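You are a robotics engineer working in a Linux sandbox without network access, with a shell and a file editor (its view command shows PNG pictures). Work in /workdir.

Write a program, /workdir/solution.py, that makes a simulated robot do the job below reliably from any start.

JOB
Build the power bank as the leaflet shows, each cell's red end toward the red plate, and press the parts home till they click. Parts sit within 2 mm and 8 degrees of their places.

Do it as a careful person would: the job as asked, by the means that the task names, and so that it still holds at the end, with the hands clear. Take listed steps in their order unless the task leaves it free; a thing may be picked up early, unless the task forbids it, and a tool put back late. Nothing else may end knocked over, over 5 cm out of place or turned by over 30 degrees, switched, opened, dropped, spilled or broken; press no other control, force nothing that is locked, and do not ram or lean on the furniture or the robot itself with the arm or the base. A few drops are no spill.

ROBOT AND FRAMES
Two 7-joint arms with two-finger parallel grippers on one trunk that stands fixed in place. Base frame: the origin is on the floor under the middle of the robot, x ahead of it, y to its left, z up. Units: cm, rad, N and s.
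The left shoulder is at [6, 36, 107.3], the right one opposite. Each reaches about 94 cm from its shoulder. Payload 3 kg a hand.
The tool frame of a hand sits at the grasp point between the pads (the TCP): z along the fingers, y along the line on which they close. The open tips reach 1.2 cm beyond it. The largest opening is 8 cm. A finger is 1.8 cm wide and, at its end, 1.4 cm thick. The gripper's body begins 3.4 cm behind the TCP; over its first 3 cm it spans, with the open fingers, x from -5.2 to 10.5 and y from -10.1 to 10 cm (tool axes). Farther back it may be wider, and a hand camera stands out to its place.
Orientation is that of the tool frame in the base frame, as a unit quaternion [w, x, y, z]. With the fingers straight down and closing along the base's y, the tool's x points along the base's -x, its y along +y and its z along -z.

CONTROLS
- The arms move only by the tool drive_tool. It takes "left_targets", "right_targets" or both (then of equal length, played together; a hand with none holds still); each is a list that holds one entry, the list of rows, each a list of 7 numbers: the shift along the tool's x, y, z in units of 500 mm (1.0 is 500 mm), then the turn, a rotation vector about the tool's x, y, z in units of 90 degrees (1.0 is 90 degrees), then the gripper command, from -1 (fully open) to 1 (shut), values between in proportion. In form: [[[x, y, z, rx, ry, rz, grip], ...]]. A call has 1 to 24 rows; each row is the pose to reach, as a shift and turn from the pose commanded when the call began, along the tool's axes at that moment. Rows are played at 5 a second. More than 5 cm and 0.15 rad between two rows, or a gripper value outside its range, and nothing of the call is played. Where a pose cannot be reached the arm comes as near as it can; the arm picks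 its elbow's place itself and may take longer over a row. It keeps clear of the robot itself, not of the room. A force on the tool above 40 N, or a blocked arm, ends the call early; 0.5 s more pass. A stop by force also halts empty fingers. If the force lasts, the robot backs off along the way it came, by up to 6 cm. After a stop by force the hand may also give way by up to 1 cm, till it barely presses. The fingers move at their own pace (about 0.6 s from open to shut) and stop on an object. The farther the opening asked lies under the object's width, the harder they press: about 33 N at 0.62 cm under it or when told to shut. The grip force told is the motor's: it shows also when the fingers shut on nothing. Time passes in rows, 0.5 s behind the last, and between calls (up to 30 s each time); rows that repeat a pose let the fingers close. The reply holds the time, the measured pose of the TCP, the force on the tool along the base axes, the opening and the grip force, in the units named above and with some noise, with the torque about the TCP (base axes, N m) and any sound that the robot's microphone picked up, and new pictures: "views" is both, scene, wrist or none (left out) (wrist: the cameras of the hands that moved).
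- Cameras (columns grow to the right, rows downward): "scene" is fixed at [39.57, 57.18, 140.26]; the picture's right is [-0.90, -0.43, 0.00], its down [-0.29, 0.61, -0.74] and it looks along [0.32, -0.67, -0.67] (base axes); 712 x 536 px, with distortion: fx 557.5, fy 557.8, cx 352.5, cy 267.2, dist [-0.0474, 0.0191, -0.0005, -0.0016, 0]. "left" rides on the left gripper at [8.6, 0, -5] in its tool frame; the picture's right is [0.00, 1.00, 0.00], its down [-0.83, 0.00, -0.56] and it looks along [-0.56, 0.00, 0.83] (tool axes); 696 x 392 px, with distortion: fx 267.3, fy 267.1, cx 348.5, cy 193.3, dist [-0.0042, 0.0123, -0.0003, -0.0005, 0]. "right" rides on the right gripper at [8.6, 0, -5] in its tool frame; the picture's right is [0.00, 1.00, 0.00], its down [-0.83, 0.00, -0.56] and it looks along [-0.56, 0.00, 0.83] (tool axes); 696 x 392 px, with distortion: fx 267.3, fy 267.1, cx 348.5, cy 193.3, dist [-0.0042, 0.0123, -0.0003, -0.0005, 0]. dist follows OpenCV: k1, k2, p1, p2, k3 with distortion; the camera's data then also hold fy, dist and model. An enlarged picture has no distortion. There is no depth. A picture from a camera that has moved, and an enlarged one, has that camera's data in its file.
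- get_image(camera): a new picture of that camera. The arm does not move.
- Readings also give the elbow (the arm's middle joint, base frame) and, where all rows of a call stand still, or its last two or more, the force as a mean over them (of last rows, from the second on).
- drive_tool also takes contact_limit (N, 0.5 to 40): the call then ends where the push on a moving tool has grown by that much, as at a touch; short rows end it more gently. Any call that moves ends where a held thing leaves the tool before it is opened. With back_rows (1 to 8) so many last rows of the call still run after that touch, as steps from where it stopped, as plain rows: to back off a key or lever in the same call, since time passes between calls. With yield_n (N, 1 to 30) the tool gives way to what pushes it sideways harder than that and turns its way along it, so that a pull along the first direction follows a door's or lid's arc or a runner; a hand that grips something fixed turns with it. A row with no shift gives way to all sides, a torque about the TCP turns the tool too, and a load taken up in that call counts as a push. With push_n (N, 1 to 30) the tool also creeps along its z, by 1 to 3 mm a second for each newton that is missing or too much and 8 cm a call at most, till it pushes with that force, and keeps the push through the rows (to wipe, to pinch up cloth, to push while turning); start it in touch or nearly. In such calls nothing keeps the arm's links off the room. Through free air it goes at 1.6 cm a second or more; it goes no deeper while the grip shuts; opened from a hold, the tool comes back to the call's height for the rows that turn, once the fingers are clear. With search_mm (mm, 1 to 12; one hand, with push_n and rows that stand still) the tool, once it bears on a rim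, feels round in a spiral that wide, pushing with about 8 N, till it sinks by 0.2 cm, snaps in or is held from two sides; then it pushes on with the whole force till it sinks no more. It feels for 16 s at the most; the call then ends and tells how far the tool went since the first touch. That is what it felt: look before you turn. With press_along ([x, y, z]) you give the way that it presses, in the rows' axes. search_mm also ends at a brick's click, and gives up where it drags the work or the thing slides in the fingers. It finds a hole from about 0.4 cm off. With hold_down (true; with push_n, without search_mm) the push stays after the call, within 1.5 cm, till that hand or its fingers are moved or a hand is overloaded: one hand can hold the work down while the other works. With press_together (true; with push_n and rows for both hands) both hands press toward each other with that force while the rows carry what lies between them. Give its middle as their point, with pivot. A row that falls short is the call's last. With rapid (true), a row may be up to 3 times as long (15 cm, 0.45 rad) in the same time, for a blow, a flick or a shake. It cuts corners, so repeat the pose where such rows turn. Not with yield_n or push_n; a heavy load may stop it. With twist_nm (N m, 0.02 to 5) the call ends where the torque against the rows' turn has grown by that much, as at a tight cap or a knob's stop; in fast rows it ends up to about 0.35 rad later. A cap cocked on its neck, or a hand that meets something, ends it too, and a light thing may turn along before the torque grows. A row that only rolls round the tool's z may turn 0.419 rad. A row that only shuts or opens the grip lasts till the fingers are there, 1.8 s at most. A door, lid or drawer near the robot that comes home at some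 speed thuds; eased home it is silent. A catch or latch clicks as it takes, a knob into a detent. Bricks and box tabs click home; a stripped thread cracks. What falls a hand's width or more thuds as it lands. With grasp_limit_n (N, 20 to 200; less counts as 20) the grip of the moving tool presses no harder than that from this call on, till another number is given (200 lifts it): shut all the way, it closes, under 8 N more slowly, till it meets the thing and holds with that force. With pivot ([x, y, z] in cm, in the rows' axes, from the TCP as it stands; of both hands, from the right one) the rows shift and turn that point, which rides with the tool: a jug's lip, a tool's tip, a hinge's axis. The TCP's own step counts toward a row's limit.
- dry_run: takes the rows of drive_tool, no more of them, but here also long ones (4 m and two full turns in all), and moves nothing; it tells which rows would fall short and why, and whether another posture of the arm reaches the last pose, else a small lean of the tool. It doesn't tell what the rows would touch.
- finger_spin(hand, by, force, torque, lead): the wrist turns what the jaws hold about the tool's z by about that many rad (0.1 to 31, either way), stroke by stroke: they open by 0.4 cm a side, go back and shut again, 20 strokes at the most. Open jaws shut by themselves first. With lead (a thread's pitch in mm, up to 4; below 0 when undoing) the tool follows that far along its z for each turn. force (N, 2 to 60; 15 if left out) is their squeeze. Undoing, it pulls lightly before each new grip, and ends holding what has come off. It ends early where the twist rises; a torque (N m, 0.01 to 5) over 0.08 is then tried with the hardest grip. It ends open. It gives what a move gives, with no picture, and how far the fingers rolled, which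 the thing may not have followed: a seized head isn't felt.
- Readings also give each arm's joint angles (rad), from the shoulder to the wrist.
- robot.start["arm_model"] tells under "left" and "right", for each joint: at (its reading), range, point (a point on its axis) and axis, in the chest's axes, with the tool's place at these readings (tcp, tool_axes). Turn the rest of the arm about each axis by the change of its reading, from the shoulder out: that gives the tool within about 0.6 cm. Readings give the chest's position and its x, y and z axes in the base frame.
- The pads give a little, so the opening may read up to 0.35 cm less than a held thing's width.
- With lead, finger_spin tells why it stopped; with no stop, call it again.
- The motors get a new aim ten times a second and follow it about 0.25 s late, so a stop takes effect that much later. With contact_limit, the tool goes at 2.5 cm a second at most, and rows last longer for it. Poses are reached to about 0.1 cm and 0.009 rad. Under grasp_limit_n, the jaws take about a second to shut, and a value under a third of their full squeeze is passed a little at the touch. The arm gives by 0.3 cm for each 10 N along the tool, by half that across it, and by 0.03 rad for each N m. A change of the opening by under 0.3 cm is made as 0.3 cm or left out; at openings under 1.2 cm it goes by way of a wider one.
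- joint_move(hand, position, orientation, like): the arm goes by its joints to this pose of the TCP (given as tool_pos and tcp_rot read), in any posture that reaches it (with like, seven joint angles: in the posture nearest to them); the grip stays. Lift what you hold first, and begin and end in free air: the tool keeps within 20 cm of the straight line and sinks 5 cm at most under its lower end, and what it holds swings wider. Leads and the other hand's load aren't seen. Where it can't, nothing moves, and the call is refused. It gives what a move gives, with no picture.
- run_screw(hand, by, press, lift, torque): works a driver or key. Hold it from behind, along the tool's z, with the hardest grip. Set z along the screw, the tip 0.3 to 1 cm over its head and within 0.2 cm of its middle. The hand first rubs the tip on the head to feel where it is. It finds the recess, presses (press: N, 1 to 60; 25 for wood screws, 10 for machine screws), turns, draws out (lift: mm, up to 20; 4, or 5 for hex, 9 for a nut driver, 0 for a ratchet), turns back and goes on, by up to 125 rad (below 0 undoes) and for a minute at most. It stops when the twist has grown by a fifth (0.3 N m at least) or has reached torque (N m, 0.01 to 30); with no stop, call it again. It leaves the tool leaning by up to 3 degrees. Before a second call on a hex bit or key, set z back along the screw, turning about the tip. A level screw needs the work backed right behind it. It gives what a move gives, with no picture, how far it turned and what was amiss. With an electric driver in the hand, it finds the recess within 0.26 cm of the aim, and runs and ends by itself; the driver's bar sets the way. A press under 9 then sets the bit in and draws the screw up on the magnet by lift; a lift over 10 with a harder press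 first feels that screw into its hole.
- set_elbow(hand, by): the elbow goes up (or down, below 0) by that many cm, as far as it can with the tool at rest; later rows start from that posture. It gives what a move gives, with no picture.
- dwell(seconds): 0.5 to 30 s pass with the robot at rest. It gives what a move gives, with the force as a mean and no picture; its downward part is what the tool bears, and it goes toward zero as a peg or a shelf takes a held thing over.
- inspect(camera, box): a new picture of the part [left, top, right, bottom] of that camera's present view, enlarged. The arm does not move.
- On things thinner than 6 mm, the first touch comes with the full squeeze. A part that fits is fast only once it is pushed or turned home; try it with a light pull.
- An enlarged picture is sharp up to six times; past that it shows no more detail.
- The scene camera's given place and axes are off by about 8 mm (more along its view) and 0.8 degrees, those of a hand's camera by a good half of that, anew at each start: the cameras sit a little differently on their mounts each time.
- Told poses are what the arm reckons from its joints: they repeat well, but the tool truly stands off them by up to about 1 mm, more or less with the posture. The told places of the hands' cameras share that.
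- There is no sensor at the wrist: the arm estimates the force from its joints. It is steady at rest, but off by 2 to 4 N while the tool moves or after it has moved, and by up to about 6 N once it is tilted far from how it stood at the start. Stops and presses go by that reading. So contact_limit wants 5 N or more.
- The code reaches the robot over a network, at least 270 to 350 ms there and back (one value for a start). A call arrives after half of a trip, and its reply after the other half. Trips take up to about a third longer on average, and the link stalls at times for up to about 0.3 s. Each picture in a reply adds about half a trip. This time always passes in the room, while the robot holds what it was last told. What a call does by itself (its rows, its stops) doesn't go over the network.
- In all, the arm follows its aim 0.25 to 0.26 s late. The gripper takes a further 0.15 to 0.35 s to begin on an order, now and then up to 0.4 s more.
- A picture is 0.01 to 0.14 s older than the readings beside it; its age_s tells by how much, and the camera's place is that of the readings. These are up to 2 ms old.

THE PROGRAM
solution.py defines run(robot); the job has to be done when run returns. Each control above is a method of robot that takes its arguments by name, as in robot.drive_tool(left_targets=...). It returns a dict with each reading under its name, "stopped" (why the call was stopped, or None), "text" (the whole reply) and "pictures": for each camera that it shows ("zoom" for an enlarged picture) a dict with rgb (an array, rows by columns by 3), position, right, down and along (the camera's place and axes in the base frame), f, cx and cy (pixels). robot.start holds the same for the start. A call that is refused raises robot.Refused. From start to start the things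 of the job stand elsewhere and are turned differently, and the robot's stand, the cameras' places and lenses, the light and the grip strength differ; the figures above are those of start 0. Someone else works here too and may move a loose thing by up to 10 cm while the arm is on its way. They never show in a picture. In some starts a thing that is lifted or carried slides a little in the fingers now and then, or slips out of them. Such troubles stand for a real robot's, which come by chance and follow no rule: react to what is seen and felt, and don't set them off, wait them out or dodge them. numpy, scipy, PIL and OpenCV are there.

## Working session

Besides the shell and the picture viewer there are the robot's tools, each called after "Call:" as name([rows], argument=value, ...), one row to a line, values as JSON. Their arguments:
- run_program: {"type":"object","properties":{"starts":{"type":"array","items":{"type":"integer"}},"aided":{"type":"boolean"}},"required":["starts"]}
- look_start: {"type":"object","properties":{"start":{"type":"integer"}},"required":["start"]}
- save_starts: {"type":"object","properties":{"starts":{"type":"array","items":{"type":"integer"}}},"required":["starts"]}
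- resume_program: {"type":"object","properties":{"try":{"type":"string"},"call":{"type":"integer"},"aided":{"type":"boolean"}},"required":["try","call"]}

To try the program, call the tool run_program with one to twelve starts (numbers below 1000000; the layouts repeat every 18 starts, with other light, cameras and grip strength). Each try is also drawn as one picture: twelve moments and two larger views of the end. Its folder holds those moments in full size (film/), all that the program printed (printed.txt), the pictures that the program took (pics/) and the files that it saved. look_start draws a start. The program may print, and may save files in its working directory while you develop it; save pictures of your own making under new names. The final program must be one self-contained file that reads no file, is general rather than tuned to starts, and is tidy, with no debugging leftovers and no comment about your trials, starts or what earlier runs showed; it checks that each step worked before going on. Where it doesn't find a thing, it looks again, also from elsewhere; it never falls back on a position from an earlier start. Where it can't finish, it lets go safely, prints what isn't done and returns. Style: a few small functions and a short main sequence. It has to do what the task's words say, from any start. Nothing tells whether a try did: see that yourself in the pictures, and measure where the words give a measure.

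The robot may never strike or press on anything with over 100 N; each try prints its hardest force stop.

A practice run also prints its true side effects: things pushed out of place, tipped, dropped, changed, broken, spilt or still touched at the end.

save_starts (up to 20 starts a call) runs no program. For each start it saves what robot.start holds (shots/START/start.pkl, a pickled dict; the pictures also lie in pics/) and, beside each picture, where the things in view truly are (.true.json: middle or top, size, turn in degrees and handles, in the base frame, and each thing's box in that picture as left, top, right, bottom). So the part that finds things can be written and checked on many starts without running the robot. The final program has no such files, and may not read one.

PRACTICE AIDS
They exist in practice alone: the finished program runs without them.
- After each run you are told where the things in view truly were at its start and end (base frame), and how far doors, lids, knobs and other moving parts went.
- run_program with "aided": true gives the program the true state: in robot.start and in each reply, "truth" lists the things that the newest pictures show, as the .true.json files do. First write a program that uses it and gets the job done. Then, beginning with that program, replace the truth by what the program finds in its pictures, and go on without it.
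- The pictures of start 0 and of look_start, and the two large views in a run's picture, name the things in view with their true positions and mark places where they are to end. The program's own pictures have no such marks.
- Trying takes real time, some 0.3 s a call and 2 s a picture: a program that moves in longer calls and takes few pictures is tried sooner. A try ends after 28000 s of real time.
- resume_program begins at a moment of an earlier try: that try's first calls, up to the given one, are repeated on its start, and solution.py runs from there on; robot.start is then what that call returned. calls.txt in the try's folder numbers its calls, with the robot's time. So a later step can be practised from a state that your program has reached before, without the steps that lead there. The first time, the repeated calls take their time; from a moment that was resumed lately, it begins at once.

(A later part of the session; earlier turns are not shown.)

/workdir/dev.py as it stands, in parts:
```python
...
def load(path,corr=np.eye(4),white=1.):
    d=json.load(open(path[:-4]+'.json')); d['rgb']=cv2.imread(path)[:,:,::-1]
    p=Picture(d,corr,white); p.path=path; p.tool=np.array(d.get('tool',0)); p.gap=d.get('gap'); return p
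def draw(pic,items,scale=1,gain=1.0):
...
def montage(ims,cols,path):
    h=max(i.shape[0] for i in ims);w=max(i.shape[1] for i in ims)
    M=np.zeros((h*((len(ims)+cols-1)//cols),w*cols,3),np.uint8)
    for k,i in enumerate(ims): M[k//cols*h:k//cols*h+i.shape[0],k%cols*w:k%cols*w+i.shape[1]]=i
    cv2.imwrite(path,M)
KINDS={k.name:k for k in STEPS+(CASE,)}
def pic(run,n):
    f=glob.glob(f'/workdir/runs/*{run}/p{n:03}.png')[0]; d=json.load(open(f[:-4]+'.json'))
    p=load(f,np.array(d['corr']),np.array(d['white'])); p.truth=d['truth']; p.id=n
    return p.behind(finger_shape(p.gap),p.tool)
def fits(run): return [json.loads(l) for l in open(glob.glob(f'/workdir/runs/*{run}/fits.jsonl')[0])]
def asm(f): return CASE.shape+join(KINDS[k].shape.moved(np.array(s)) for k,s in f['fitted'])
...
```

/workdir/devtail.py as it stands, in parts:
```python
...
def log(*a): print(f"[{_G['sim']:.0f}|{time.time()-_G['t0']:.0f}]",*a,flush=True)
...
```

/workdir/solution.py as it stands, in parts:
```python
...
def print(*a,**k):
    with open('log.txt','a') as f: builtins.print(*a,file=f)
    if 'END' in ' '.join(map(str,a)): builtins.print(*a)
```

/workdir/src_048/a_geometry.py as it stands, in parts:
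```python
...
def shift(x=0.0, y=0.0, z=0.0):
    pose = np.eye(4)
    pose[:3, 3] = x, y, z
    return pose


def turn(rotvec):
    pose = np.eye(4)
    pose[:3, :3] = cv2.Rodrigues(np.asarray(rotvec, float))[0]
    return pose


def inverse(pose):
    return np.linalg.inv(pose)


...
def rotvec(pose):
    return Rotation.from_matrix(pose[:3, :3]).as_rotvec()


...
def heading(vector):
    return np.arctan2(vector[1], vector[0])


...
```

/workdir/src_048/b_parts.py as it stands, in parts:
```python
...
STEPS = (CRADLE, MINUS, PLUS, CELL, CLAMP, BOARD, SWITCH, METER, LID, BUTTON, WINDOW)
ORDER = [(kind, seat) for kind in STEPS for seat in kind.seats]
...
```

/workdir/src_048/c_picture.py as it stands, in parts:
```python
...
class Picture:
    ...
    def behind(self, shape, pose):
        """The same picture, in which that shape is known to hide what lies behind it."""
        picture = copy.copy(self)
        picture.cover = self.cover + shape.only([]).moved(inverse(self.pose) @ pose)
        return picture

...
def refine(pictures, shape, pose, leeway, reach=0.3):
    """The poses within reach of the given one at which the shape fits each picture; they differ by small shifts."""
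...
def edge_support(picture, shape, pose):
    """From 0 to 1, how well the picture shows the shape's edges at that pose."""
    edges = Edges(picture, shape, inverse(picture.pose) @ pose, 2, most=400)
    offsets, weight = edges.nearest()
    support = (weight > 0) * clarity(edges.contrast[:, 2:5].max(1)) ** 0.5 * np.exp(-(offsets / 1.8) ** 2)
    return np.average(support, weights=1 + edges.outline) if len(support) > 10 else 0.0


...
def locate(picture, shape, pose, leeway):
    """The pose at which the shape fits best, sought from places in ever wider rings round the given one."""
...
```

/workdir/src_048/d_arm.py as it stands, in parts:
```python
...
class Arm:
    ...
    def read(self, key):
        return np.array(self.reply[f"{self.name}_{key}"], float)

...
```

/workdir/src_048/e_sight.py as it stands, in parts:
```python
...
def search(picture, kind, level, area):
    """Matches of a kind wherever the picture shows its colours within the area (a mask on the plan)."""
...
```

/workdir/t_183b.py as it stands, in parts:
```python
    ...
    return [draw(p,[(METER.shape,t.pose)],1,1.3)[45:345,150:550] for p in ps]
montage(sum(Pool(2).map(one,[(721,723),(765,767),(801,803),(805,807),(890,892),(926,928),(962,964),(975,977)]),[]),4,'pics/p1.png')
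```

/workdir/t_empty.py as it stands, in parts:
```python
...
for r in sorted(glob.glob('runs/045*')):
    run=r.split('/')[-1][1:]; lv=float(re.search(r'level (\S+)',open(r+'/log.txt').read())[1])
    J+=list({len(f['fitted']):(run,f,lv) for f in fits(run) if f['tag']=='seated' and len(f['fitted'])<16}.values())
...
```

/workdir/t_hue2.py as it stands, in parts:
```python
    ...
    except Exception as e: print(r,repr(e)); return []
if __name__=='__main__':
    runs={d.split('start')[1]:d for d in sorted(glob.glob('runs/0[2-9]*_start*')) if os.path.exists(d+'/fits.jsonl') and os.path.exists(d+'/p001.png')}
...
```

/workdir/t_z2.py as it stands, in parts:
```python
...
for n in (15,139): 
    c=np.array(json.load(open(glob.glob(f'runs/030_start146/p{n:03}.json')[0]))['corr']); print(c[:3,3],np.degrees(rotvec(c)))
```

```bash
cd /workdir; python3 an.py 048_ | cut -c1-260 | grep -v ': >[a-z.0-9]*; $'; sed -n '/PART cradle 1/,/PART minus plate 2/p' runs/048_start183/log.txt | cut -c1-200; grep -n "seated\|press #" runs/048_start183/log.txt | cut -c1-150
```

```text
048_start182 
  minu2#133: lower@.61; 
  plus4#208: seated p48 s.90 d.10 r5; 
  cell7#313: lower@.72; lower@.72; OFFSET .19 p[70]; 
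  cell8#353: track p75 s.44 d.0; 
  lid14#608: OFFSET .16 p[135]; 
  wind16#685: [1809|1948] END fitted 17 MB 437
048_start183 
  cell8#336: !!left arm was stopped: stopped in row 8 (left hand): held thing left tool; c; 
  swit12#520: >swi.00; >swi.97; OFFSET inf p[122]; OFFSET .20 p[129]; OFFSET .20 p[133]; 
  mete13#645: >met.00; >met.97; 
  wind16#792: pick p178 s.42 d.0; track p180 s.43 d.0; [2089|2273] END fitted 17 MB 446
048_start184 
  crad1#95: pick p24 s.01 d.2; !!cradle is not where it was; 
  mete13#575: >met.00; >met.97; 
  wind16#725: seated p160 s.52 d.05 r5; seated p164 s.55 d.06 r5; [1862|2058] END fitted 17 MB 440
048_start185 
  cell6#266: held p60 d.16 r12 e9.00; 
  clam10#408: pick p89 s.01 d.2; !!clamp is not where it was; 
  swit12#507: >swi.00; >swi.97; 
  wind16#702: [1754|1893] END fitted 17 MB 450
048_start186 
  cell7#300: pick p66 s.01 d.2; !!cell is not where it was; 
  mete13#570: >met.00; >met.97; 
  wind16#716: [1797|1970] END fitted 17 MB 441
048_start187 
  mete13#535: examine p115 s.25 d2.6; examine p117 s.22 d1.6; examine p119 s.01 d.3; !!no meter was found; 
  wind16#699: [1738|1857] END fitted 17 MB 468
048_start188 
  minu2#150: lower@.55; 
  wind16#670: [1668|1855] END fitted 17 MB 426
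048_start189 
  crad1#96: OFFSET .18 p[28]; 
  minu2#130: OFFSET .16 p[35]; 
  plus4#205: OFFSET .18 p[49]; 
  clam10#430: OFFSET .23 p[93]; OFFSET .22 p[97]; 
  wind16#714: OFFSET .24 p[162]; pick p165 s.46 d.0; pick@.58; [1869|2067] END fitted 17 MB 422
[215|245] PART cradle 1 call 99
[224|254]   examine(0.88) up=[ 0.01 -0.01  1.  ] cradle p[22, 23] s=0.84 dw=[ 0.08  0.01 -0.04] r=[-0.4 -0.7  0.3] 
[224|255]   plan cradle at [45.37  5.67 74.84] left cost=3.5 w=0.28 g=[-0.    0.    1.09] pitch=[ 0. -0.] drop=0.0 goal=[54.72 -0.76 75.01] up=1.00 (1.4s)
[232|260]   pick cradle p[24] s=0.88 dw=[ 0.09 -0.01 -0.04] r=[ 0.3  0.2 -0.2] 
[238|263]   feel <genexpr> #107 from [-0.04  0.08  1.84] end [-0.01 -0.08  0.  ] r=[ 0.2 -0.3  0.3] F=[ 0.3  1.8 -0.7] gap=0.92
[247|272]   held cradle p[25] s=0.84 dw=[ 0.09  0.01 -0.01] r=[ 0.1  0.5 -0.4] 
[247|273]   track case p[25] s=0.57 dw=[ 0.13 -0.11  0.03] r=[0.  0.2 0. ] 
[253|280]   held cradle p[26] s=0.83 dw=[-0.02 -0.05 -0.01] r=[ 0.2 -0.3 -0.1] 
[253|280]   track case p[26] s=0.84 dw=[ 0.08  0.19 -0.02] r=[-0. -0.  0.] 
[258|285]   feel lower #116 from [ 0.   -0.03  0.85] end [0.   0.01 0.06] r=[ 0.1 -0.4 -0.2] F=[1.7 0.4 1.6] gap=0.19
[268|291]   feel press_home #120 from [-0.03 -0.    1.45] end [0.   0.03 0.07] r=[0.  0.2 0.1] F=[-0.5  1.  -0.4] gap=0.0
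[271|293]   feel press_home #121 from [0.   0.03 1.27] end [ 0.04 -0.07  0.76] r=[0.  0.2 0.1] F=[0.3 0.9 0.4] gap=0.0
[278|300]   press #125 F=[7.2, 17.0, 23.0, 0.7] moved [-0.01  0.   -0.02]
[289|308]   track case p[27] s=0.86 dw=[ 0.02  0.19 -0.01] r=[0. 0. 0.] 
[289|309]   track case p[28] s=0.83 dw=[-0.09 -0.09 -0.04] r=[-0.  -0.1 -0.1] 
[289|310]   seated cradle p[27, 28] s=0.88 dw=[-0.05 -0.12  0.02] r=[ 0.2 -2.6 -0.1] 
[289|310] PART minus plate 2 call 130
15:[205|236]   press #94 F=[7.0, 17.7, 23.8, 1.4] moved [-0.06  0.01 -0.02]
18:[215|245]   seated cradle p[20, 21] s=0.86 dw=[ 0.04 -0.05 -0.11] r=[ 0.4 -0.3 -0.1] 
31:[278|300]   press #125 F=[7.2, 17.0, 23.0, 0.7] moved [-0.01  0.   -0.02]
34:[289|310]   seated cradle p[27, 28] s=0.88 dw=[-0.05 -0.12  0.02] r=[ 0.2 -2.6 -0.1] 
47:[358|371]   press #159 F=[8.6, 18.8, 22.5, 24.2, 1.0] moved [ 0.06  0.01 -0.01]
50:[368|380]   seated minus plate p[34, 35] s=0.85 dw=[ 0.03 -0.04  0.01] r=[-0.2 -0.6 -0.1] 
63:[435|440]   press #192 F=[10.1, 17.5, 21.3, 23.4, 0.7] moved [-0.09  0.    0.01]
66:[445|448]   seated minus plate p[41, 42] s=0.85 dw=[ 0.03 -0.02  0.02] r=[-0.1  0.2  0.1] 
79:[515|510]   press #226 F=[7.7, 16.8, 23.2, -1.2] moved [ 0.02 -0.09  0.  ]
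82:[524|519]   seated plus plate p[48, 49] s=0.89 dw=[ 0.   -0.01 -0.  ] r=[ 0.1 -0.   0.3] 
95:[602|631]   press #260 F=[7.8, 17.4, 23.2, -0.8] moved [ 0.06 -0.04  0.01]
98:[612|640]   seated cell p[55, 56] s=0.92 dw=[ 0.07 -0.08 -0.02] r=[-0.1 -0.2 -0.1] 
111:[689|707]   press #295 F=[9.3, 16.4, 22.0, 24.1, 1.2] moved [-0.04  0.01  0.  ]
114:[698|716]   seated cell p[62, 63] s=0.83 dw=[-0.01 -0.02 -0.03] r=[ 0.1 -0.2 -0.3] 
127:[780|785]   press #331 F=[7.3, 15.8, 21.9, 23.4, 1.0] moved [-0.04  0.04 -0.01]
130:[790|793]   seated cell p[69, 70] s=0.92 dw=[-0.02  0.07  0.05] r=[ 0.3  1.9 -1.1] 
152:[951|950]   press #404 F=[8.0, 17.5, 23.4, 1.1] moved [0. 0. 0.]
155:[961|962]   seated cell p[83, 84] s=0.91 dw=[-0.06 -0.    0.07] r=[ 0.4  1.7 -0.8] 
168:[1032|1036]   seated clamp p[90, 91] s=0.87 dw=[-0.02 -0.01  0.  ] r=[0.2 0.8 4. ] 
172:[1054|1060]   press #444 F=[8.9, 18.7, 24.1, -1.2] moved [-0.07  0.01 -0.04]
175:[1064|1070]   seated clamp p[92, 93] s=0.86 dw=[-0.01 -0.01  0.01] r=[0.1 0.8 4. ] 
188:[1126|1144]   seated clamp p[99, 100] s=0.85 dw=[-0.01  0.01  0.  ] r=[ 0.2  0.5 -0. ] 
192:[1147|1166]   press #482 F=[7.6, 16.8, 1.3] moved [-0.05  0.04 -0.09]
196:[1157|1177]   seated clamp p[101, 102] s=0.85 dw=[ 0.01 -0.02  0.13] r=[ 0.2  0.6 -0.6] 
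209:[1230|1251]   press #515 F=[7.5, 18.3, 22.4, 24.4, -0.1] moved [-0.01 -0.03  0.  ]
212:[1241|1265]   seated board p[108, 109] s=0.64 dw=[ 0.01 -0.01 -0.  ] r=[ 0.1 -0.2  0.5] 
249:[1460|1502]   seated switch p[128, 129] s=0.81 dw=[-0.03 -0.19  0.  ] r=[-0.3 -2.9 -1.9] 
254:[1486|1531]   seated switch p[132, 133] s=0.80 dw=[-0.03 -0.19  0.  ] r=[-0.3 -2.8 -2.1] 
267:[1553|1616]   seated switch p[139, 140] s=0.81 dw=[ 0.02 -0.01 -0.  ] r=[-0.3 -0.2  0.2] 
271:[1577|1645]   press #640 F=[7.2, 16.9, 24.2, 33.6, -0.6] moved [ 0.03  0.   -0.01]
274:[1587|1659]   seated switch p[141, 142] s=0.74 dw=[0.01 0.01 0.02] r=[ 0.1  0.6 -0.2] 
299:[1758|1847]   seated meter p[154, 155] s=0.69 dw=[-0.02  0.02  0.  ] r=[ 0.6 -3.1  2.8] 
303:[1778|1875]   press #711 F=[7.6, 17.4, 22.0, -0.1] moved [-0.04 -0.04 -0.06]
306:[1788|1887]   seated meter p[156, 157] s=0.69 dw=[-0.02  0.    0.04] r=[ 0.2 -0.3  1.9] 
318:[1853|1964]   seated lid p[163, 164] s=0.86 dw=[-0. -0.  0.] r=[-0.6 -0.2 -0. ] 
323:[1870|1989]   press #748 F=[6.6, 12.7, 1.5] moved [-0.09 -0.03 -0.01]
326:[1880|2000]   seated lid p[165, 166] s=0.87 dw=[ 0.   -0.01  0.07] r=[-1.1 -0.2 -0. ] 
339:[1952|2103]   seated button p[172, 173] s=0.95 dw=[ 0.   -0.06  0.06] r=[ 0.2  2.  -0.3] 
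343:[1970|2129]   press #787 F=[7.1, 17.1, 22.8, 0.8] moved [-0.07 -0.01 -0.04]
346:[1981|2141]   seated button p[174, 175] s=0.93 dw=[-0.   -0.02  0.1 ] r=[0.1 1.9 0.3] 
359:[2054|2240]   seated window p[181, 182] s=0.53 dw=[0.   0.02 0.07] r=[ 0.3  0.4 -1.5] 
363:[2069|2257]   press #824 F=[6.9, -2.2] moved [-0.11  0.02 -0.03]
366:[2079|2267]   seated window p[183, 184] s=0.62 dw=[-0.03 -0.01  0.11] r=[ 0.3  0.6 -1.5] 
```

```bash
cd /workdir && cat > t_trk2.py <<'E'
from dev import *
import collections
N=collections.Counter(); rows=[]; CR=[]
for d in sorted(glob.glob('runs/0*_start*')):
    if int(d[5:8])<28 or not os.path.exists(d+'/p001.png'): continue
    F=fits(d[6:])
    for i,f in enumerate(F[:-4]):
        if [g['tag'] for g in F[i:i+4]]==['held','track','held','track']:
            k,seat=ORDER[len(f['fitted'])]; a,b=(np.array(F[i+j]['pose']) for j in (1,3)); e=(inverse(a@seat)@b@seat)[:3,3]; N[k.name]+=1
            s=next((g for g in F[i:] if g['tag']=='seated'),None)
            if s is None: continue
            o=inverse(np.array(s['before']))@np.array(s['pose'])
            rows.append((np.linalg.norm(e[:2]),f"{d[6:8]}/{d[14:]}:{f['pics'][0]} {k.name[:5]}{len(f['fitted'])} e={e.round(2)} s={F[i+1]['score']:.2f},{F[i+3]['score']:.2f} seated {o[:3,3].round(2)} {np.degrees(rotvec(o)).round()}",F[i+1]['score'],F[i+3]['score'],k.name))
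        if f['tag']=='seated' and f['kind'] in('cradle','board'):
            o=inverse(np.array(f['before']))@np.array(f['pose']); CR.append((abs(np.degrees(rotvec(o))[:2]).max(),f"{d[6:8]}/{d[14:]}:{f['pics'][0]} {f['kind']} {o[:3,3].round(2)} {np.degrees(rotvec(o)).round(1)}"))
rows.sort(reverse=True); print(N, np.percentile([r[0] for r in rows],[50,90,95,99]))
for r in rows[:26]: print(r[1])
for k in N: print(k,np.percentile([r[2] for r in rows if r[4]==k],[0,5,50]),np.percentile([r[3] for r in rows if r[4]==k],[0,5,50]))
CR.sort(reverse=True); print(len(CR)); [print(c[1]) for c in CR[:8]]
E
python3 t_trk2.py
```

```text
Counter({'cell': 169, 'clamp': 91, 'cradle': 90, 'minus plate': 88, 'switch': 48, 'plus plate': 44, 'button': 42, 'board': 41, 'meter': 41, 'lid': 41, 'window': 41}) [0.025 0.059 0.084 0.158]
37/167:262 lid14 e=[ 0.08  0.34 -0.01] s=0.64,0.75 seated [-0.   -0.07  0.13] [0. 0. 0.]
37/166:19 cradl0 e=[-0.27 -0.01 -0.02] s=0.28,0.76 seated [ 0.02  0.02 -0.05] [ 0. -0.  0.]
45/174:130 lid14 e=[-0.03  0.26  0.02] s=0.76,0.91 seated [ 0.   -0.01 -0.  ] [ 2. -0.  0.]
29/143:135 lid14 e=[-0.08  0.23  0.  ] s=0.77,0.88 seated [-0.01 -0.03  0.01] [2. 0. 0.]
48/183:25 cradl1 e=[-0.21  0.01 -0.02] s=0.57,0.84 seated [ 0.13 -0.01  0.01] [ 0. -3. -0.]
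48/183:161 lid14 e=[ 0.   -0.18  0.02] s=0.72,0.87 seated [0. 0. 0.] [-1. -0. -0.]
29/143:163 windo16 e=[0.01 0.17 0.  ] s=0.86,0.72 seated [ 0.05 -0.05  0.12] [ 1.  7. -0.]
30/150:164 windo16 e=[ 0.06  0.15 -0.  ] s=0.86,0.78 seated [0.03 0.07 0.09] [-3.  3.  1.]
29/130:133 lid14 e=[-0.15  0.01  0.01] s=0.76,0.69 seated [-0.01  0.01 -0.01] [-2. -0. -0.]
29/140:148 windo16 e=[-0.    0.15  0.  ] s=0.84,0.74 seated [0.05 0.01 0.07] [ 0.  1. -1.]
48/189:120 switc12 e=[-0.14  0.04  0.09] s=0.74,0.55 seated [0.02 0.   0.  ] [ 0. -1.  0.]
30/144:154 windo16 e=[-0.01 -0.14 -0.01] s=0.89,0.72 seated [-0.02  0.    0.08] [0. 1. 1.]
45/168:133 lid14 e=[-0.11  0.08 -0.  ] s=0.64,0.69 seated [-0.09 -0.04  0.05] [ 2.  0. -0.]
29/139:137 lid14 e=[0.   0.13 0.02] s=0.59,0.83 seated [ 0.01 -0.01 -0.  ] [2. 0. 0.]
30/146:25 cradl1 e=[ 0.13 -0.02 -0.02] s=0.61,0.74 seated [-0.03  0.02 -0.08] [-0.  1. -0.]
29/143:144 butto15 e=[-0.13  0.01  0.03] s=0.83,0.66 seated [ 0.   -0.02  0.1 ] [ 1.  2. -0.]
28/134:159 windo16 e=[-0.09 -0.08  0.02] s=0.85,0.65 seated [ 0.03 -0.01  0.06] [1. 1. 1.]
30/147:142 butto15 e=[ 0.03  0.11 -0.01] s=0.75,0.86 seated [-0.02 -0.01  0.13] [ 1.  1. -0.]
37/165:81 clamp9 e=[ 0.11 -0.02 -0.05] s=0.68,0.62 seated [ 0.01 -0.01  0.06] [ 0. -1. -1.]
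28/135:81 clamp9 e=[-0.1  -0.03 -0.12] s=0.74,0.63 seated [ 0.02 -0.04  0.1 ] [ 0.  0. -1.]
45/173:133 lid14 e=[0.02 0.1  0.02] s=0.76,0.88 seated [ 0.   -0.02 -0.  ] [1. 0. 0.]
28/128:144 lid14 e=[-0.03 -0.1   0.04] s=0.75,0.81 seated [-0.    0.02 -0.07] [-1. -0.  0.]
48/182:25 cradl1 e=[-0.05 -0.09  0.  ] s=0.58,0.56 seated [-0.13  0.    0.01] [-0.  2.  0.]
30/147:151 windo16 e=[-0.03  0.1   0.05] s=0.67,0.53 seated [-0.    0.04  0.03] [ 0.  0. -1.]
45/172:151 windo16 e=[-0.04  0.09  0.05] s=0.64,0.56 seated [0.01 0.05 0.  ] [-1.  1. -1.]
29/139:91 clamp9 e=[-0.02  0.1  -0.04] s=0.76,0.62 seated [-0.02 -0.    0.1 ] [0. 1. 1.]
cradle [0.284 0.595 0.838] [0.284 0.562 0.815]
minus plate [0.698 0.735 0.798] [0.633 0.693 0.765]
plus plate [0.667 0.704 0.802] [0.605 0.668 0.753]
cell [0.566 0.661 0.76 ] [0.44  0.582 0.703]
clamp [0.63  0.672 0.751] [0.551 0.577 0.689]
board [0.632 0.668 0.769] [0.628 0.687 0.852]
switch [0.615 0.666 0.753] [0.547 0.57  0.695]
meter [0.636 0.673 0.743] [0.581 0.618 0.705]
lid [0.59  0.64  0.748] [0.687 0.69  0.84 ]
button [0.646 0.671 0.827] [0.54  0.614 0.721]
window [0.533 0.593 0.851] [0.43  0.504 0.712]
129
29/138:101 board [0.12 0.   0.01] [ 0.3 -3.  -0.6]
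48/183:27 cradle [ 0.13 -0.01  0.01] [ 0.2 -2.6 -0.1]
28/135:20 cradle [0.09 0.02 0.03] [ 0.2 -2.2 -0.1]
48/182:27 cradle [-0.13  0.    0.01] [-0.   2.2  0.4]
30/145:34 cradle [ 0.09 -0.02  0.02] [ 0.2 -2.2 -0.6]
45/173:20 cradle [ 0.08  0.01 -0.02] [ 0.4 -2.1 -0.1]
48/189:27 cradle [ 0.17 -0.02  0.01] [ 0.1 -2.  -0.7]
29/141:27 cradle [ 0.01 -0.02 -0.  ] [ 0.  -1.  -0.1]
```

```bash
cd /workdir && cat > t_trk3.py <<'E'
from dev import *
ims=[]
for run,ns in (('48_start183',(25,)),('48_start182',(25,26,75)),('30_start146',(25,)),('48_start189',(25,26)),('45_start173',(18,19)),('28_start135',(18,19)),('29_start138',(99,100))):
  F=fits(run)
  for n in ns:
    h=next(f for f in F if f['pics']==[n] and f['tag']=='held'); t=next(f for f in F if f['pics']==[n] and f['tag']=='track')
    k=KINDS[h['kind']]; p=pic(run,n).behind(k.shape,np.array(h['pose'])); S=asm(t); T=np.array(t['pose']); B=np.array(t['before'])
    res={}
    for dx in np.arange(-.4,.41,.1):
      for dy in (-.15,0,.15):
        q=refine([p],S,T@shift(dx,dy),(0.2,0.2,0.04,0.005,0.005,0.03),.2)[0]; res[tuple((inverse(T)@q)[:3,3].round(2).tolist())]=edge_support(p,S,q)
    best=max(res,key=res.get)
    print(run,n,f"{t['score']:.2f} before",(inverse(T)@B)[:3,3].round(2),'best',best,round(res[best],2),'held',round(h['score'],2))
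    im=draw(p,[(S,inverse(p.pose)@T)]); ims.append(cv2.resize(im,(696,round(696*im.shape[0]/im.shape[1])))[:392])
montage(ims[:6],2,'pics/p1.png')
E
python3 t_trk3.py
```

```text
48_start183 25 0.57 before [-0.07 -0.16 -0.03] best (-0.22, -0.0, 0.0) 0.84 held 0.84
48_start182 25 0.58 before [ 0.16  0.08 -0.06] best (-0.0, -0.08, 0.01) 0.62 held 0.8
48_start182 26 0.56 before [ 0.05  0.09 -0.  ] best (-0.0, -0.0, 0.0) 0.56 held 0.85
48_start182 75 0.44 before [ 0.01 -0.01  0.02] best (0.03, -0.03, 0.03) 0.46 held 0.87
30_start146 25 0.61 before [0.07 0.17 0.  ] best (0.14, -0.0, -0.02) 0.82 held 0.84
48_start189 25 0.61 before [-0.16  0.02 -0.08] best (-0.01, 0.03, -0.02) 0.68 held 0.84
48_start189 26 0.58 before [ 0.01 -0.03  0.02] best (-0.05, -0.02, -0.05) 0.76 held 0.83
45_start173 18 0.86 before [ 0.01 -0.12  0.04] best (-0.01, -0.0, -0.01) 0.87 held 0.78
45_start173 19 0.82 before [0.01 0.01 0.02] best (-0.02, 0.0, -0.01) 0.85 held 0.8
28_start135 18 0.85 before [-0.01 -0.05 -0.01] best (0.0, -0.0, 0.01) 0.85 held 0.89
28_start135 19 0.82 before [ 0.01 -0.01 -0.  ] best (0.0, -0.0, 0.0) 0.82 held 0.88
29_start138 99 0.73 before [-0.04 -0.05 -0.01] best (-0.01, 0.0, -0.0) 0.74 held 0.59
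29_start138 100 0.85 before [ 0.01 -0.    0.02] best (-0.01, -0.0, -0.0) 0.86 held 0.61
```

View /workdir/pics/p1.png

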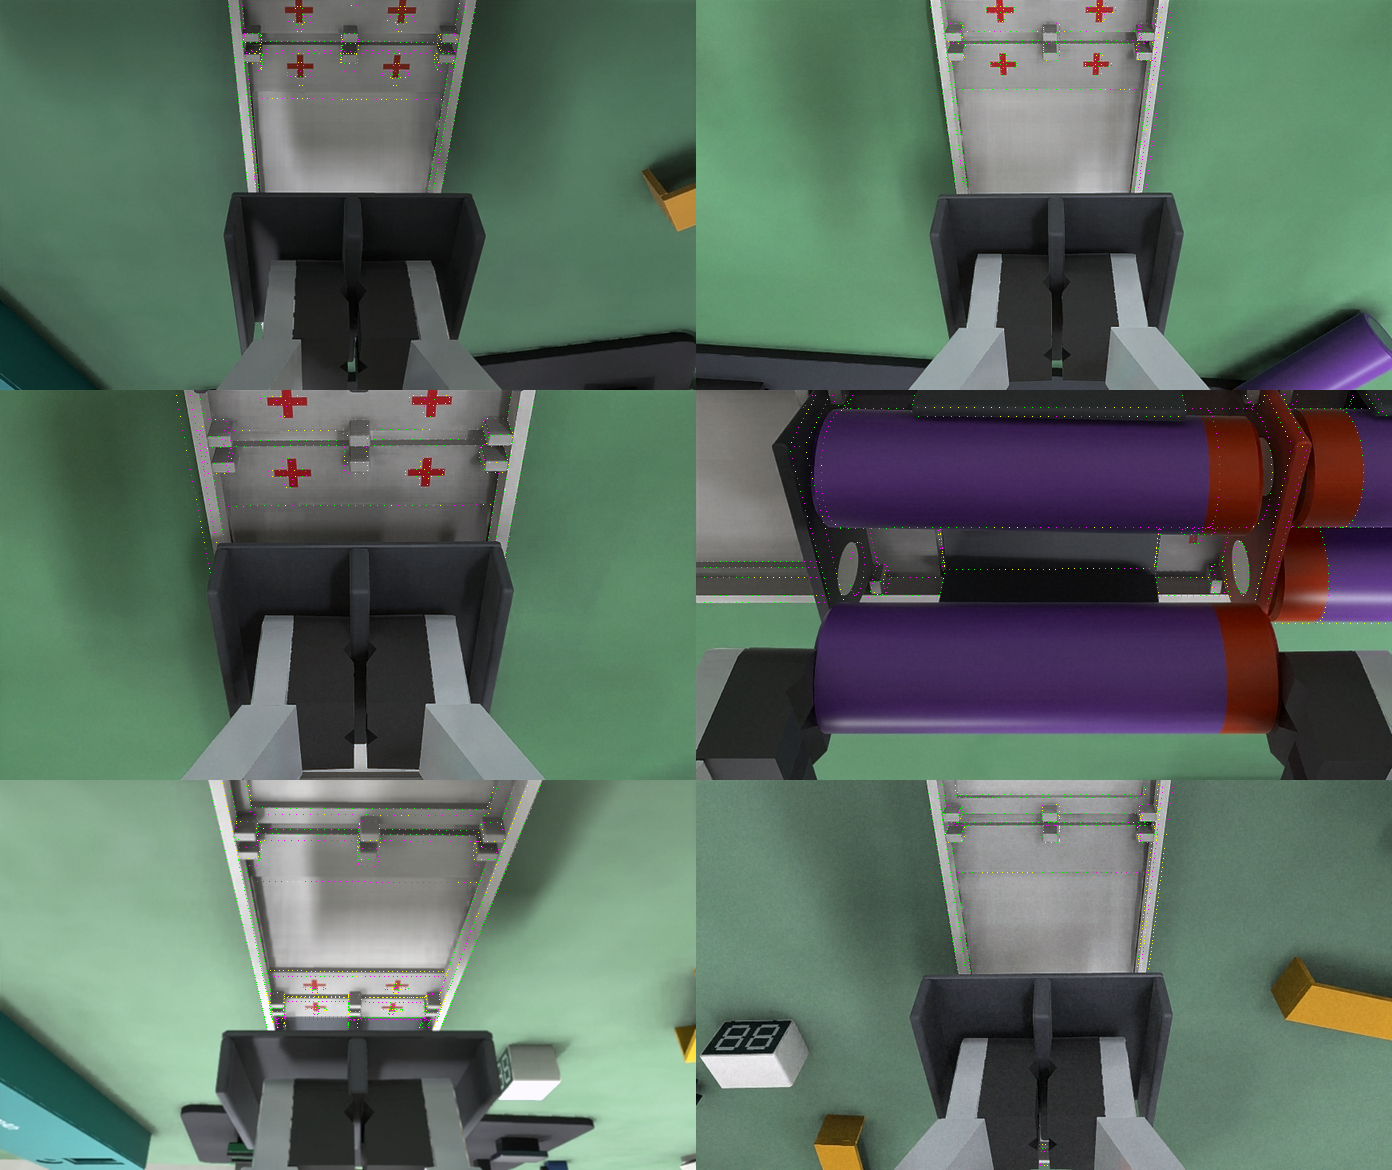

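```bash
cd /workdir && cat > t_trk4.py <<'E'
from dev import *
for run,ns in (('48_start182',(25,26,75)),('48_start189',(25,26,120)),('48_start183',(180,))):
  F=fits(run)
  for n in ns:
    h=next(f for f in F if f['pics']==[n] and f['tag']=='held'); t=next(f for f in F if f['pics']==[n] and f['tag']=='track')
    k=KINDS[h['kind']]; p=pic(run,n).behind(k.shape,np.array(h['pose'])); S=asm(t); T=np.array(t['pose']); B=np.array(t['before'])
    res={}
    for dx,dy,dz,a in itertools.product((-.15,0,.15),(-.15,0,.15),(-.15,0,.15),(-.03,0,.03)):
        q=refine([p],S,T@shift(dx,dy,dz)@turn(a*Z),(0.2,0.2,0.04,0.005,0.005,0.03),.2)[0]; o=inverse(T)@q; res[(*o[:3,3].round(2).tolist(),round(float(np.degrees(rotvec(o)[2])),1))]=edge_support(p,S,q)
    best=max(res,key=res.get)
    print(run,n,f"{t['score']:.2f} before",(inverse(T)@B)[:3,3].round(2),'best',best,round(res[best],2),'held',round(h['score'],2))
E
python3 t_trk4.py; for s in 182 189; do grep -v "feel\|press\|plan\|REPLY" runs/048_start$s/log.txt | head -32 | cut -c1-170; done
```

```text
48_start182 25 0.58 before [ 0.16  0.08 -0.06] best (0.09, -0.04, -0.16, -0.1) 0.83 held 0.8
48_start182 26 0.56 before [ 0.05  0.09 -0.  ] best (0.14, 0.06, -0.18, 0.0) 0.83 held 0.85
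48_start182 75 0.44 before [ 0.01 -0.01  0.02] best (0.11, 0.13, -0.13, -0.0) 0.49 held 0.87
48_start189 25 0.61 before [-0.16  0.02 -0.08] best (-0.06, 0.04, -0.14, -0.2) 0.85 held 0.84
48_start189 26 0.58 before [ 0.01 -0.03  0.02] best (-0.08, 0.0, -0.12, -0.2) 0.79 held 0.83
48_start189 120 0.74 before [-0.14 -0.04  0.02] best (-0.08, 0.02, -0.11, -0.0) 0.79 held 0.62
48_start183 180 0.43 before [0.   0.01 0.01] best (-0.04, 0.11, 0.15, 0.4) 0.54 held 0.21
[84|81]   unwind left [ 0.02 -0.77 -0.38  2.74 -0.28  1.15 -0.13] [-0.38 -0.72 -0.    2.75  0.    1.11 -0.38]
[93|155] SURVEY p 14 level 73.94 case [59.6  -0.44 74.34] lid 0.82@50,-14 | cell 0.90@48,9 0.89@61,32 0.87@61,25 0.82@49,33 | cradle 0.91@77,-3 0.87@51,2 | board 0.77@60,
[93|155] PART cradle 0 call 61
[122|172]   examine(0.91) up=[-0. -0.  1.] cradle p[15, 16] s=0.85 dw=[ 0.11 -0.09 -0.04] r=[-0.  -0.8  0.3] 
[130|178]   pick cradle p[17] s=0.67 dw=[-0.21 -0.04 -0.1 ] r=[ 0.8  0.4 -0.8] 
[146|190]   held cradle p[18] s=0.82 dw=[-0.04  0.   -0.01] r=[-0.1  0.  -0.2] 
[146|190]   track case p[18] s=0.73 dw=[-0.03 -0.01 -0.08] r=[ 0.2 -0.2  0.4] 
[151|195]   held cradle p[19] s=0.71 dw=[0.07 0.05 0.  ] r=[ 0.1 -0.2  0.3] 
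[151|196]   track case p[19] s=0.56 dw=[-0.03  0.    0.  ] r=[-0.1 -0.2  0.4] 
[204|239]   track case p[20] s=0.67 dw=[ 0.13 -0.07  0.05] r=[-0.1  0.2  0.3] 
[204|239]   track case p[21] s=0.80 dw=[-0.09  0.07 -0.02] r=[ 0.1 -0.2  0.1] 
[204|239]   seated cradle p[20, 21] s=0.88 dw=[ 0.03  0.02 -0.09] r=[-0.2 -0.5  0.1] 
[204|239] PART cradle 1 call 98
[213|248]   examine(0.87) up=[0. 0. 1.] cradle p[22, 23] s=0.87 dw=[ 0.14  0.13 -0.03] r=[0.6 0.3 0.1] 
[221|254]   pick cradle p[24] s=0.83 dw=[-0.04  0.   -0.17] r=[-0.2  0.4 -0. ] 
[238|269]   held cradle p[25] s=0.80 dw=[-0.05 -0.01  0.03] r=[-0.   0.7  0.1] 
[238|270]   track case p[25] s=0.58 dw=[ 0.11 -0.13  0.06] r=[-0.1  0.3 -0.1] 
[244|276]   held cradle p[26] s=0.85 dw=[0.01 0.04 0.02] r=[-0.2 -0.3 -0.1] 
[244|277]   track case p[26] s=0.56 dw=[ 0.1  -0.03  0.  ] r=[-0.   0.  -0.1] 
[287|311]   track case p[27] s=0.76 dw=[-0.01 -0.04 -0.07] r=[ 0.   0.4 -0.3] 
[287|311]   track case p[28] s=0.74 dw=[-0.11  0.09 -0.01] r=[ 0.1 -0.6  0.4] 
[287|312]   seated cradle p[27, 28] s=0.89 dw=[ 0.03 -0.13  0.01] r=[-0.   2.2  0.4] 
[287|312] PART minus plate 2 call 133
[302|323]   examine(0.80) up=[-0.   -0.01  1.  ] minus plate p[29, 30] s=0.74 dw=[0.27 0.   0.05] r=[-0.4  0.2  0.1] 
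[309|328]   pick minus plate p[31] s=0.94 dw=[-0.03 -0.01 -0.  ] r=[-0.1  0.  -0.3] 
[328|346]   held minus plate p[32] s=0.88 dw=[-0.01 -0.    0.  ] r=[ 0.2  0.3 -0.8] 
[328|346]   track case p[32] s=0.74 dw=[0.16 0.09 0.07] r=[-0.1  0.2 -0.4] 
[333|353]   held minus plate p[33] s=0.82 dw=[-0.01 -0.   -0.  ] r=[0.2 0.1 0.1] 
[333|354]   track case p[33] s=0.75 dw=[-0.   -0.01  0.01] r=[-0. -0. -0.] 
[386|399]   track case p[34] s=0.82 dw=[-0.06 -0.05 -0.  ] r=[-0.   0.   0.3] 
[386|400]   track case p[35] s=0.78 dw=[-0.07 -0.04 -0.  ] r=[-0.1 -0.   0.2] 
[386|400]   seated minus plate p[34, 35] s=0.84 dw=[-0.02 -0.01  0.04] r=[ 0.7 -0.9 -0.5] 
[82|84]   unwind left [ 0.05 -0.77 -0.4   2.73 -0.3   1.16 -0.12] [-0.39 -0.71  0.01  2.74  0.    1.12 -0.39]
[91|154] SURVEY p 14 level 74.92 case [ 60.33 -14.69  75.32] lid 0.82@46,-27 | cell 0.93@55,22 0.90@80,13 0.89@61,16 0.89@71,18 | cradle 0.97@72,-18 0.95@53,-5 0.31@78,9 
[91|154] PART cradle 0 call 62
[119|175]   examine(0.97) up=[-0.01 -0.01  1.  ] cradle p[15, 16] s=0.86 dw=[ 0.11 -0.02  0.04] r=[-0.4  0.6 -0.3] 
[126|181]   pick cradle p[17] s=0.75 dw=[ 0.01 -0.03 -0.14] r=[ 0.2 -0.1  0.2] 
[141|193]   held cradle p[18] s=0.73 dw=[0.01 0.04 0.02] r=[0.4 1.1 0.7] 
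[141|194]   track case p[18] s=0.78 dw=[ 0.08 -0.04 -0.04] r=[-0.  -0.1 -0. ] 
[146|199]   held cradle p[19] s=0.80 dw=[-0.02  0.    0.02] r=[-0.3 -0.7 -0.2] 
[146|200]   track case p[19] s=0.51 dw=[ 0.03 -0.08  0.03] r=[0.  0.1 0. ] 
[187|232]   track case p[20] s=0.85 dw=[ 0.11 -0.05 -0.  ] r=[-0.  -0.1 -0.5] 
[187|233]   track case p[21] s=0.82 dw=[ 0.01  0.13 -0.04] r=[-0.1  0.3  0.1] 
[187|233]   seated cradle p[20, 21] s=0.86 dw=[ 0.05  0.01 -0.09] r=[ 0.2 -0.1 -0. ] 
[187|233] PART cradle 1 call 96
[195|241]   examine(0.95) up=[ 0. -0.  1.] cradle p[22, 23] s=0.82 dw=[ 0.15  0.05 -0.04] r=[-0.3  0.1 -0.1] 
[202|247]   pick cradle p[24] s=0.80 dw=[ 0.04  0.01 -0.13] r=[ 0.2  0.6 -0.1] 
[217|260]   held cradle p[25] s=0.84 dw=[ 0.05 -0.02 -0.01] r=[-0.2 -0.   0.1] 
[217|260]   track case p[25] s=0.61 dw=[-0.03 -0.16  0.08] r=[ 0.1 -0.  -0. ] 
[222|266]   held cradle p[26] s=0.83 dw=[-0.01  0.06 -0.  ] r=[0.2 0.5 0.1] 
[222|267]   track case p[26] s=0.58 dw=[ 0.03  0.   -0.02] r=[0. 0. 0.] 
[263|300]   track case p[27] s=0.82 dw=[ 0.06  0.06 -0.06] r=[-0.  -0.1 -0.1] 
[263|300]   track case p[28] s=0.80 dw=[-0.01  0.1   0.01] r=[-0.   0.3  0.2] 
[263|300]   seated cradle p[27, 28] s=0.88 dw=[-0.03 -0.17  0.01] r=[ 0.1 -2.  -0.7] 
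[263|300]   OFFSET 0.18 p[28]
[263|300] PART minus plate 2 call 130
[273|310]   examine(0.80) up=[ 0.01 -0.01  1.  ] minus plate p[29, 30] s=0.65 dw=[ 0.14  0.08 -0.15] r=[-0.3 -0.8 -0.2] 
[280|315]   pick minus plate p[31] s=0.81 dw=[ 0.04  0.01 -0.  ] r=[-0.2  0.1  0.4] 
[295|330]   held minus plate p[32] s=0.80 dw=[0.01 0.03 0.  ] r=[ 0.1 -0.2 -0.4] 
[295|330]   track case p[32] s=0.80 dw=[ 0.02 -0.02 -0.03] r=[-0.  -0.3 -0.1] 
[300|337]   held minus plate p[33] s=0.86 dw=[0.02 0.04 0.  ] r=[ 0.1  0.4 -0.2] 
[300|337]   track case p[33] s=0.78 dw=[-0.01  0.01 -0.01] r=[-0.  0. -0.] 
[340|371]   track case p[34] s=0.68 dw=[ 0.05 -0.1   0.05] r=[ 0.1 -0.1  0.8] 
[340|371]   track case p[35] s=0.81 dw=[-0.03  0.13 -0.01] r=[-0.   0.1 -0.1] 
```

```bash
cd /workdir && cat > t_trk5.py <<'E'
from dev import *
from multiprocessing import Pool
import pickle,time
def climb(p,S,pose,lee):
    best=locate(p,S,pose,lee); return locate(p,S,shift(*best[:3,3])@turn(heading(best[:3,0])*Z),lee),best
V={'A':(0.2,0.2,0.04,0.005,0.005,0.03),'B':(0.2,0.2,0.1,0.005,0.005,0.03)}
def job(d):
    run=d[6:]; F=fits(run); out=[]
    import re; lv=float(re.search(r'level (\S+)',open(d+'/log.txt').read())[1])
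    for i,f in enumerate(F[:-4]):
        if [g['tag'] for g in F[i:i+4]]==['held','track','held','track']:
            k,seat=ORDER[len(f['fitted'])]; S=asm(f); r={}
            for j in (0,2):
                h,t=F[i+j],F[i+j+1]; p=pic(run,h['pics'][0]).behind(k.shape,np.array(h['pose'])); B=np.array(F[i+1]['before']); B=shift(*B[:2,3],lv+.4)@turn(heading(B[:3,0])*Z)
                for v,lee in V.items():
                    c,b=climb(p,S,B,lee); r[v,j]=(b,edge_support(p,S,b)); r[v+'c',j]=(c,edge_support(p,S,c))
            out.append((run,f['pics'][0],k.name,seat,lv,r))
    return out
if __name__=='__main__':
    R=sum(Pool(2).map(job,sorted(glob.glob('runs/048_*')+glob.glob('runs/045_*')),1),[]); pickle.dump(R,open('trk5.pkl','wb')); print(len(R))
E
time python3 t_trk5.py
```

```text
Still running in the background as job /tmp/bash_jobs.1000/932f3dbec374 (pid 8634).
```

```bash
cd /workdir && cat > t_trk6.py <<'E'
from dev import *
import pickle
R=pickle.load(open('trk5.pkl','rb')); VS=('A','Ac','B','Bc')
for k in STEPS:
    rs=[r for r in R if r[2]==k.name]; print(k.name,len(rs))
    for v in VS:
        dis=[np.linalg.norm((r[5][v,0][0]@r[3]-r[5][v,2][0]@r[3])[:2,3]) for r in rs]
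        ref=[max((r[5][u,0] for u in VS),key=lambda x:x[1]) for r in rs]
        err=[np.linalg.norm((r[5][v,0][0]@r[3]-q[0]@r[3])[:2,3]) for r,q in zip(rs,ref)]
        print(f'   {v:2} s1',np.percentile([r[5][v,0][1] for r in rs],[0,10,50]).round(2),'s2',np.percentile([r[5][v,2][1] for r in rs],[0,10,50]).round(2),'dis',np.percentile(dis,[50,90,100]).round(2),'toRef',np.percentile(err,[90,100]).round(2),'z',np.percentile([r[5][v,0][0][2,3]-r[4]-.4 for r in rs],[0,50,100]).round(2))
E
python3 t_trk6.py
```

```text
cradle 32
   A  s1 [0.57 0.74 0.84] s2 [0.51 0.6  0.82] dis [0.02 0.05 0.21] toRef [0.05 0.21] z [-0.08 -0.    0.03]
   Ac s1 [0.62 0.78 0.85] s2 [0.54 0.72 0.83] dis [0.02 0.05 0.12] toRef [0.01 0.09] z [-0.14 -0.    0.04]
   B  s1 [0.56 0.8  0.85] s2 [0.69 0.79 0.84] dis [0.02 0.05 0.2 ] toRef [0.01 0.21] z [-0.16 -0.01  0.06]
   Bc s1 [0.78 0.8  0.84] s2 [0.69 0.79 0.83] dis [0.02 0.04 0.05] toRef [0.   0.01] z [-0.17 -0.01  0.08]
minus plate 32
   A  s1 [0.69 0.74 0.8 ] s2 [0.65 0.72 0.76] dis [0.03 0.05 0.07] toRef [0.02 0.03] z [-0.08 -0.02  0.01]
   Ac s1 [0.74 0.75 0.8 ] s2 [0.66 0.72 0.77] dis [0.03 0.04 0.06] toRef [0.01 0.01] z [-0.11 -0.02  0.02]
   B  s1 [0.74 0.75 0.8 ] s2 [0.67 0.72 0.77] dis [0.03 0.04 0.06] toRef [0.   0.01] z [-0.12 -0.03  0.02]
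   Bc s1 [0.74 0.75 0.8 ] s2 [0.66 0.71 0.77] dis [0.03 0.04 0.06] toRef [0.01 0.01] z [-0.13 -0.03  0.02]
plus plate 16
   A  s1 [0.67 0.71 0.8 ] s2 [0.6  0.67 0.74] dis [0.02 0.04 0.05] toRef [0.02 0.04] z [-0.05 -0.02  0.02]
   Ac s1 [0.67 0.71 0.8 ] s2 [0.65 0.67 0.75] dis [0.02 0.04 0.05] toRef [0.01 0.03] z [-0.06 -0.03  0.02]
   B  s1 [0.68 0.71 0.8 ] s2 [0.64 0.67 0.75] dis [0.02 0.03 0.04] toRef [0. 0.] z [-0.09 -0.03  0.02]
   Bc s1 [0.68 0.71 0.8 ] s2 [0.65 0.67 0.75] dis [0.02 0.04 0.05] toRef [0.01 0.03] z [-0.07 -0.04  0.03]
cell 63
   A  s1 [0.57 0.67 0.75] s2 [0.44 0.62 0.69] dis [0.03 0.05 0.06] toRef [0.02 0.11] z [-0.05 -0.02  0.02]
   Ac s1 [0.57 0.67 0.75] s2 [0.44 0.62 0.7 ] dis [0.03 0.05 0.06] toRef [0.01 0.11] z [-0.08 -0.03  0.04]
   B  s1 [0.57 0.67 0.76] s2 [0.47 0.62 0.7 ] dis [0.03 0.05 0.14] toRef [0.01 0.11] z [-0.09 -0.03  0.04]
   Bc s1 [0.57 0.67 0.76] s2 [0.46 0.62 0.7 ] dis [0.03 0.05 0.07] toRef [0.01 0.02] z [-0.1  -0.04  0.05]
clamp 31
   A  s1 [0.66 0.68 0.75] s2 [0.55 0.62 0.7 ] dis [0.03 0.05 0.06] toRef [0.02 0.04] z [-0.04 -0.01  0.02]
   Ac s1 [0.66 0.69 0.75] s2 [0.58 0.63 0.7 ] dis [0.03 0.05 0.08] toRef [0.01 0.04] z [-0.07 -0.01  0.03]
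   B  s1 [0.66 0.69 0.75] s2 [0.61 0.62 0.7 ] dis [0.03 0.06 0.09] toRef [0.01 0.06] z [-0.08 -0.01  0.05]
   Bc s1 [0.66 0.69 0.75] s2 [0.61 0.61 0.69] dis [0.03 0.08 0.23] toRef [0.01 0.09] z [-0.1  -0.01  0.05]
board 15
   A  s1 [0.61 0.66 0.76] s2 [0.67 0.7  0.84] dis [0.02 0.04 0.06] toRef [0.04 0.13] z [-0.07 -0.01  0.03]
   Ac s1 [0.64 0.71 0.77] s2 [0.68 0.7  0.87] dis [0.02 0.05 0.06] toRef [0.02 0.13] z [-0.12 -0.01  0.05]
   B  s1 [0.7  0.72 0.77] s2 [0.68 0.72 0.88] dis [0.02 0.04 0.05] toRef [0.01 0.01] z [-0.14 -0.01  0.15]
   Bc s1 [0.71 0.74 0.78] s2 [0.68 0.72 0.87] dis [0.02 0.04 0.04] toRef [0.01 0.01] z [-0.16 -0.01  0.17]
switch 17
   A  s1 [0.66 0.68 0.73] s2 [0.55 0.64 0.71] dis [0.03 0.07 0.14] toRef [0.06 0.06] z [-0.06 -0.    0.06]
   Ac s1 [0.68 0.7  0.76] s2 [0.55 0.66 0.71] dis [0.03 0.07 0.12] toRef [0.03 0.04] z [-0.1  -0.    0.12]
   B  s1 [0.67 0.72 0.76] s2 [0.55 0.66 0.71] dis [0.03 0.07 0.23] toRef [0.01 0.02] z [-0.15 -0.    0.15]
   Bc s1 [0.68 0.71 0.77] s2 [0.57 0.65 0.71] dis [0.03 0.07 0.23] toRef [0. 0.] z [-0.17 -0.    0.18]
meter 15
   A  s1 [0.64 0.67 0.73] s2 [0.59 0.64 0.69] dis [0.02 0.04 0.05] toRef [0.04 0.07] z [-0.05  0.    0.05]
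   Ac s1 [0.63 0.7  0.74] s2 [0.59 0.65 0.7 ] dis [0.02 0.04 0.05] toRef [0.02 0.06] z [-0.09  0.    0.09]
   B  s1 [0.64 0.71 0.74] s2 [0.59 0.66 0.71] dis [0.02 0.04 0.05] toRef [0.02 0.03] z [-0.12  0.    0.12]
   Bc s1 [0.65 0.71 0.74] s2 [0.6  0.67 0.71] dis [0.02 0.05 0.06] toRef [0.   0.03] z [-0.15  0.    0.15]
lid 15
   A  s1 [0.63 0.66 0.76] s2 [0. 0. 0.] dis [0.08 0.15 0.21] toRef [0.05 0.23] z [-0.03 -0.01  0.01]
   Ac s1 [0.66 0.68 0.76] s2 [0. 0. 0.] dis [0.08 0.15 0.22] toRef [0.04 0.23] z [-0.05 -0.01  0.03]
   B  s1 [0.65 0.7  0.76] s2 [0. 0. 0.] dis [0.08 0.1  0.16] toRef [0.03 0.04] z [-0.09 -0.01  0.13]
   Bc s1 [0.65 0.71 0.76] s2 [0. 0. 0.] dis [0.09 0.12 0.15] toRef [0.01 0.03] z [-0.09 -0.02  0.18]
button 15
   A  s1 [0.65 0.68 0.8 ] s2 [0.53 0.64 0.72] dis [0.02 0.04 0.08] toRef [0.06 0.14] z [-0.05 -0.01  0.04]
   Ac s1 [0.66 0.7  0.8 ] s2 [0.56 0.68 0.73] dis [0.02 0.04 0.09] toRef [0.03 0.11] z [-0.09 -0.02  0.06]
   B  s1 [0.7  0.72 0.84] s2 [0.56 0.68 0.73] dis [0.02 0.03 0.11] toRef [0.01 0.02] z [-0.17 -0.02  0.1 ]
   Bc s1 [0.71 0.72 0.84] s2 [0.58 0.68 0.75] dis [0.02 0.07 0.11] toRef [0.01 0.01] z [-0.21 -0.03  0.12]
window 16
   A  s1 [0.53 0.6  0.85] s2 [0.43 0.56 0.71] dis [0.04 0.07 0.13] toRef [0.09 0.12] z [-0.04 -0.02  0.03]
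   Ac s1 [0.54 0.65 0.85] s2 [0.44 0.56 0.73] dis [0.03 0.08 0.14] toRef [0.07 0.09] z [-0.09 -0.03  0.06]
   B  s1 [0.6  0.65 0.87] s2 [0.51 0.56 0.75] dis [0.03 0.08 0.14] toRef [0.02 0.03] z [-0.14 -0.04  0.15]
   Bc s1 [0.61 0.65 0.88] s2 [0.54 0.56 0.75] dis [0.03 0.08 0.14] toRef [0.01 0.03] z [-0.17 -0.05  0.18]
```

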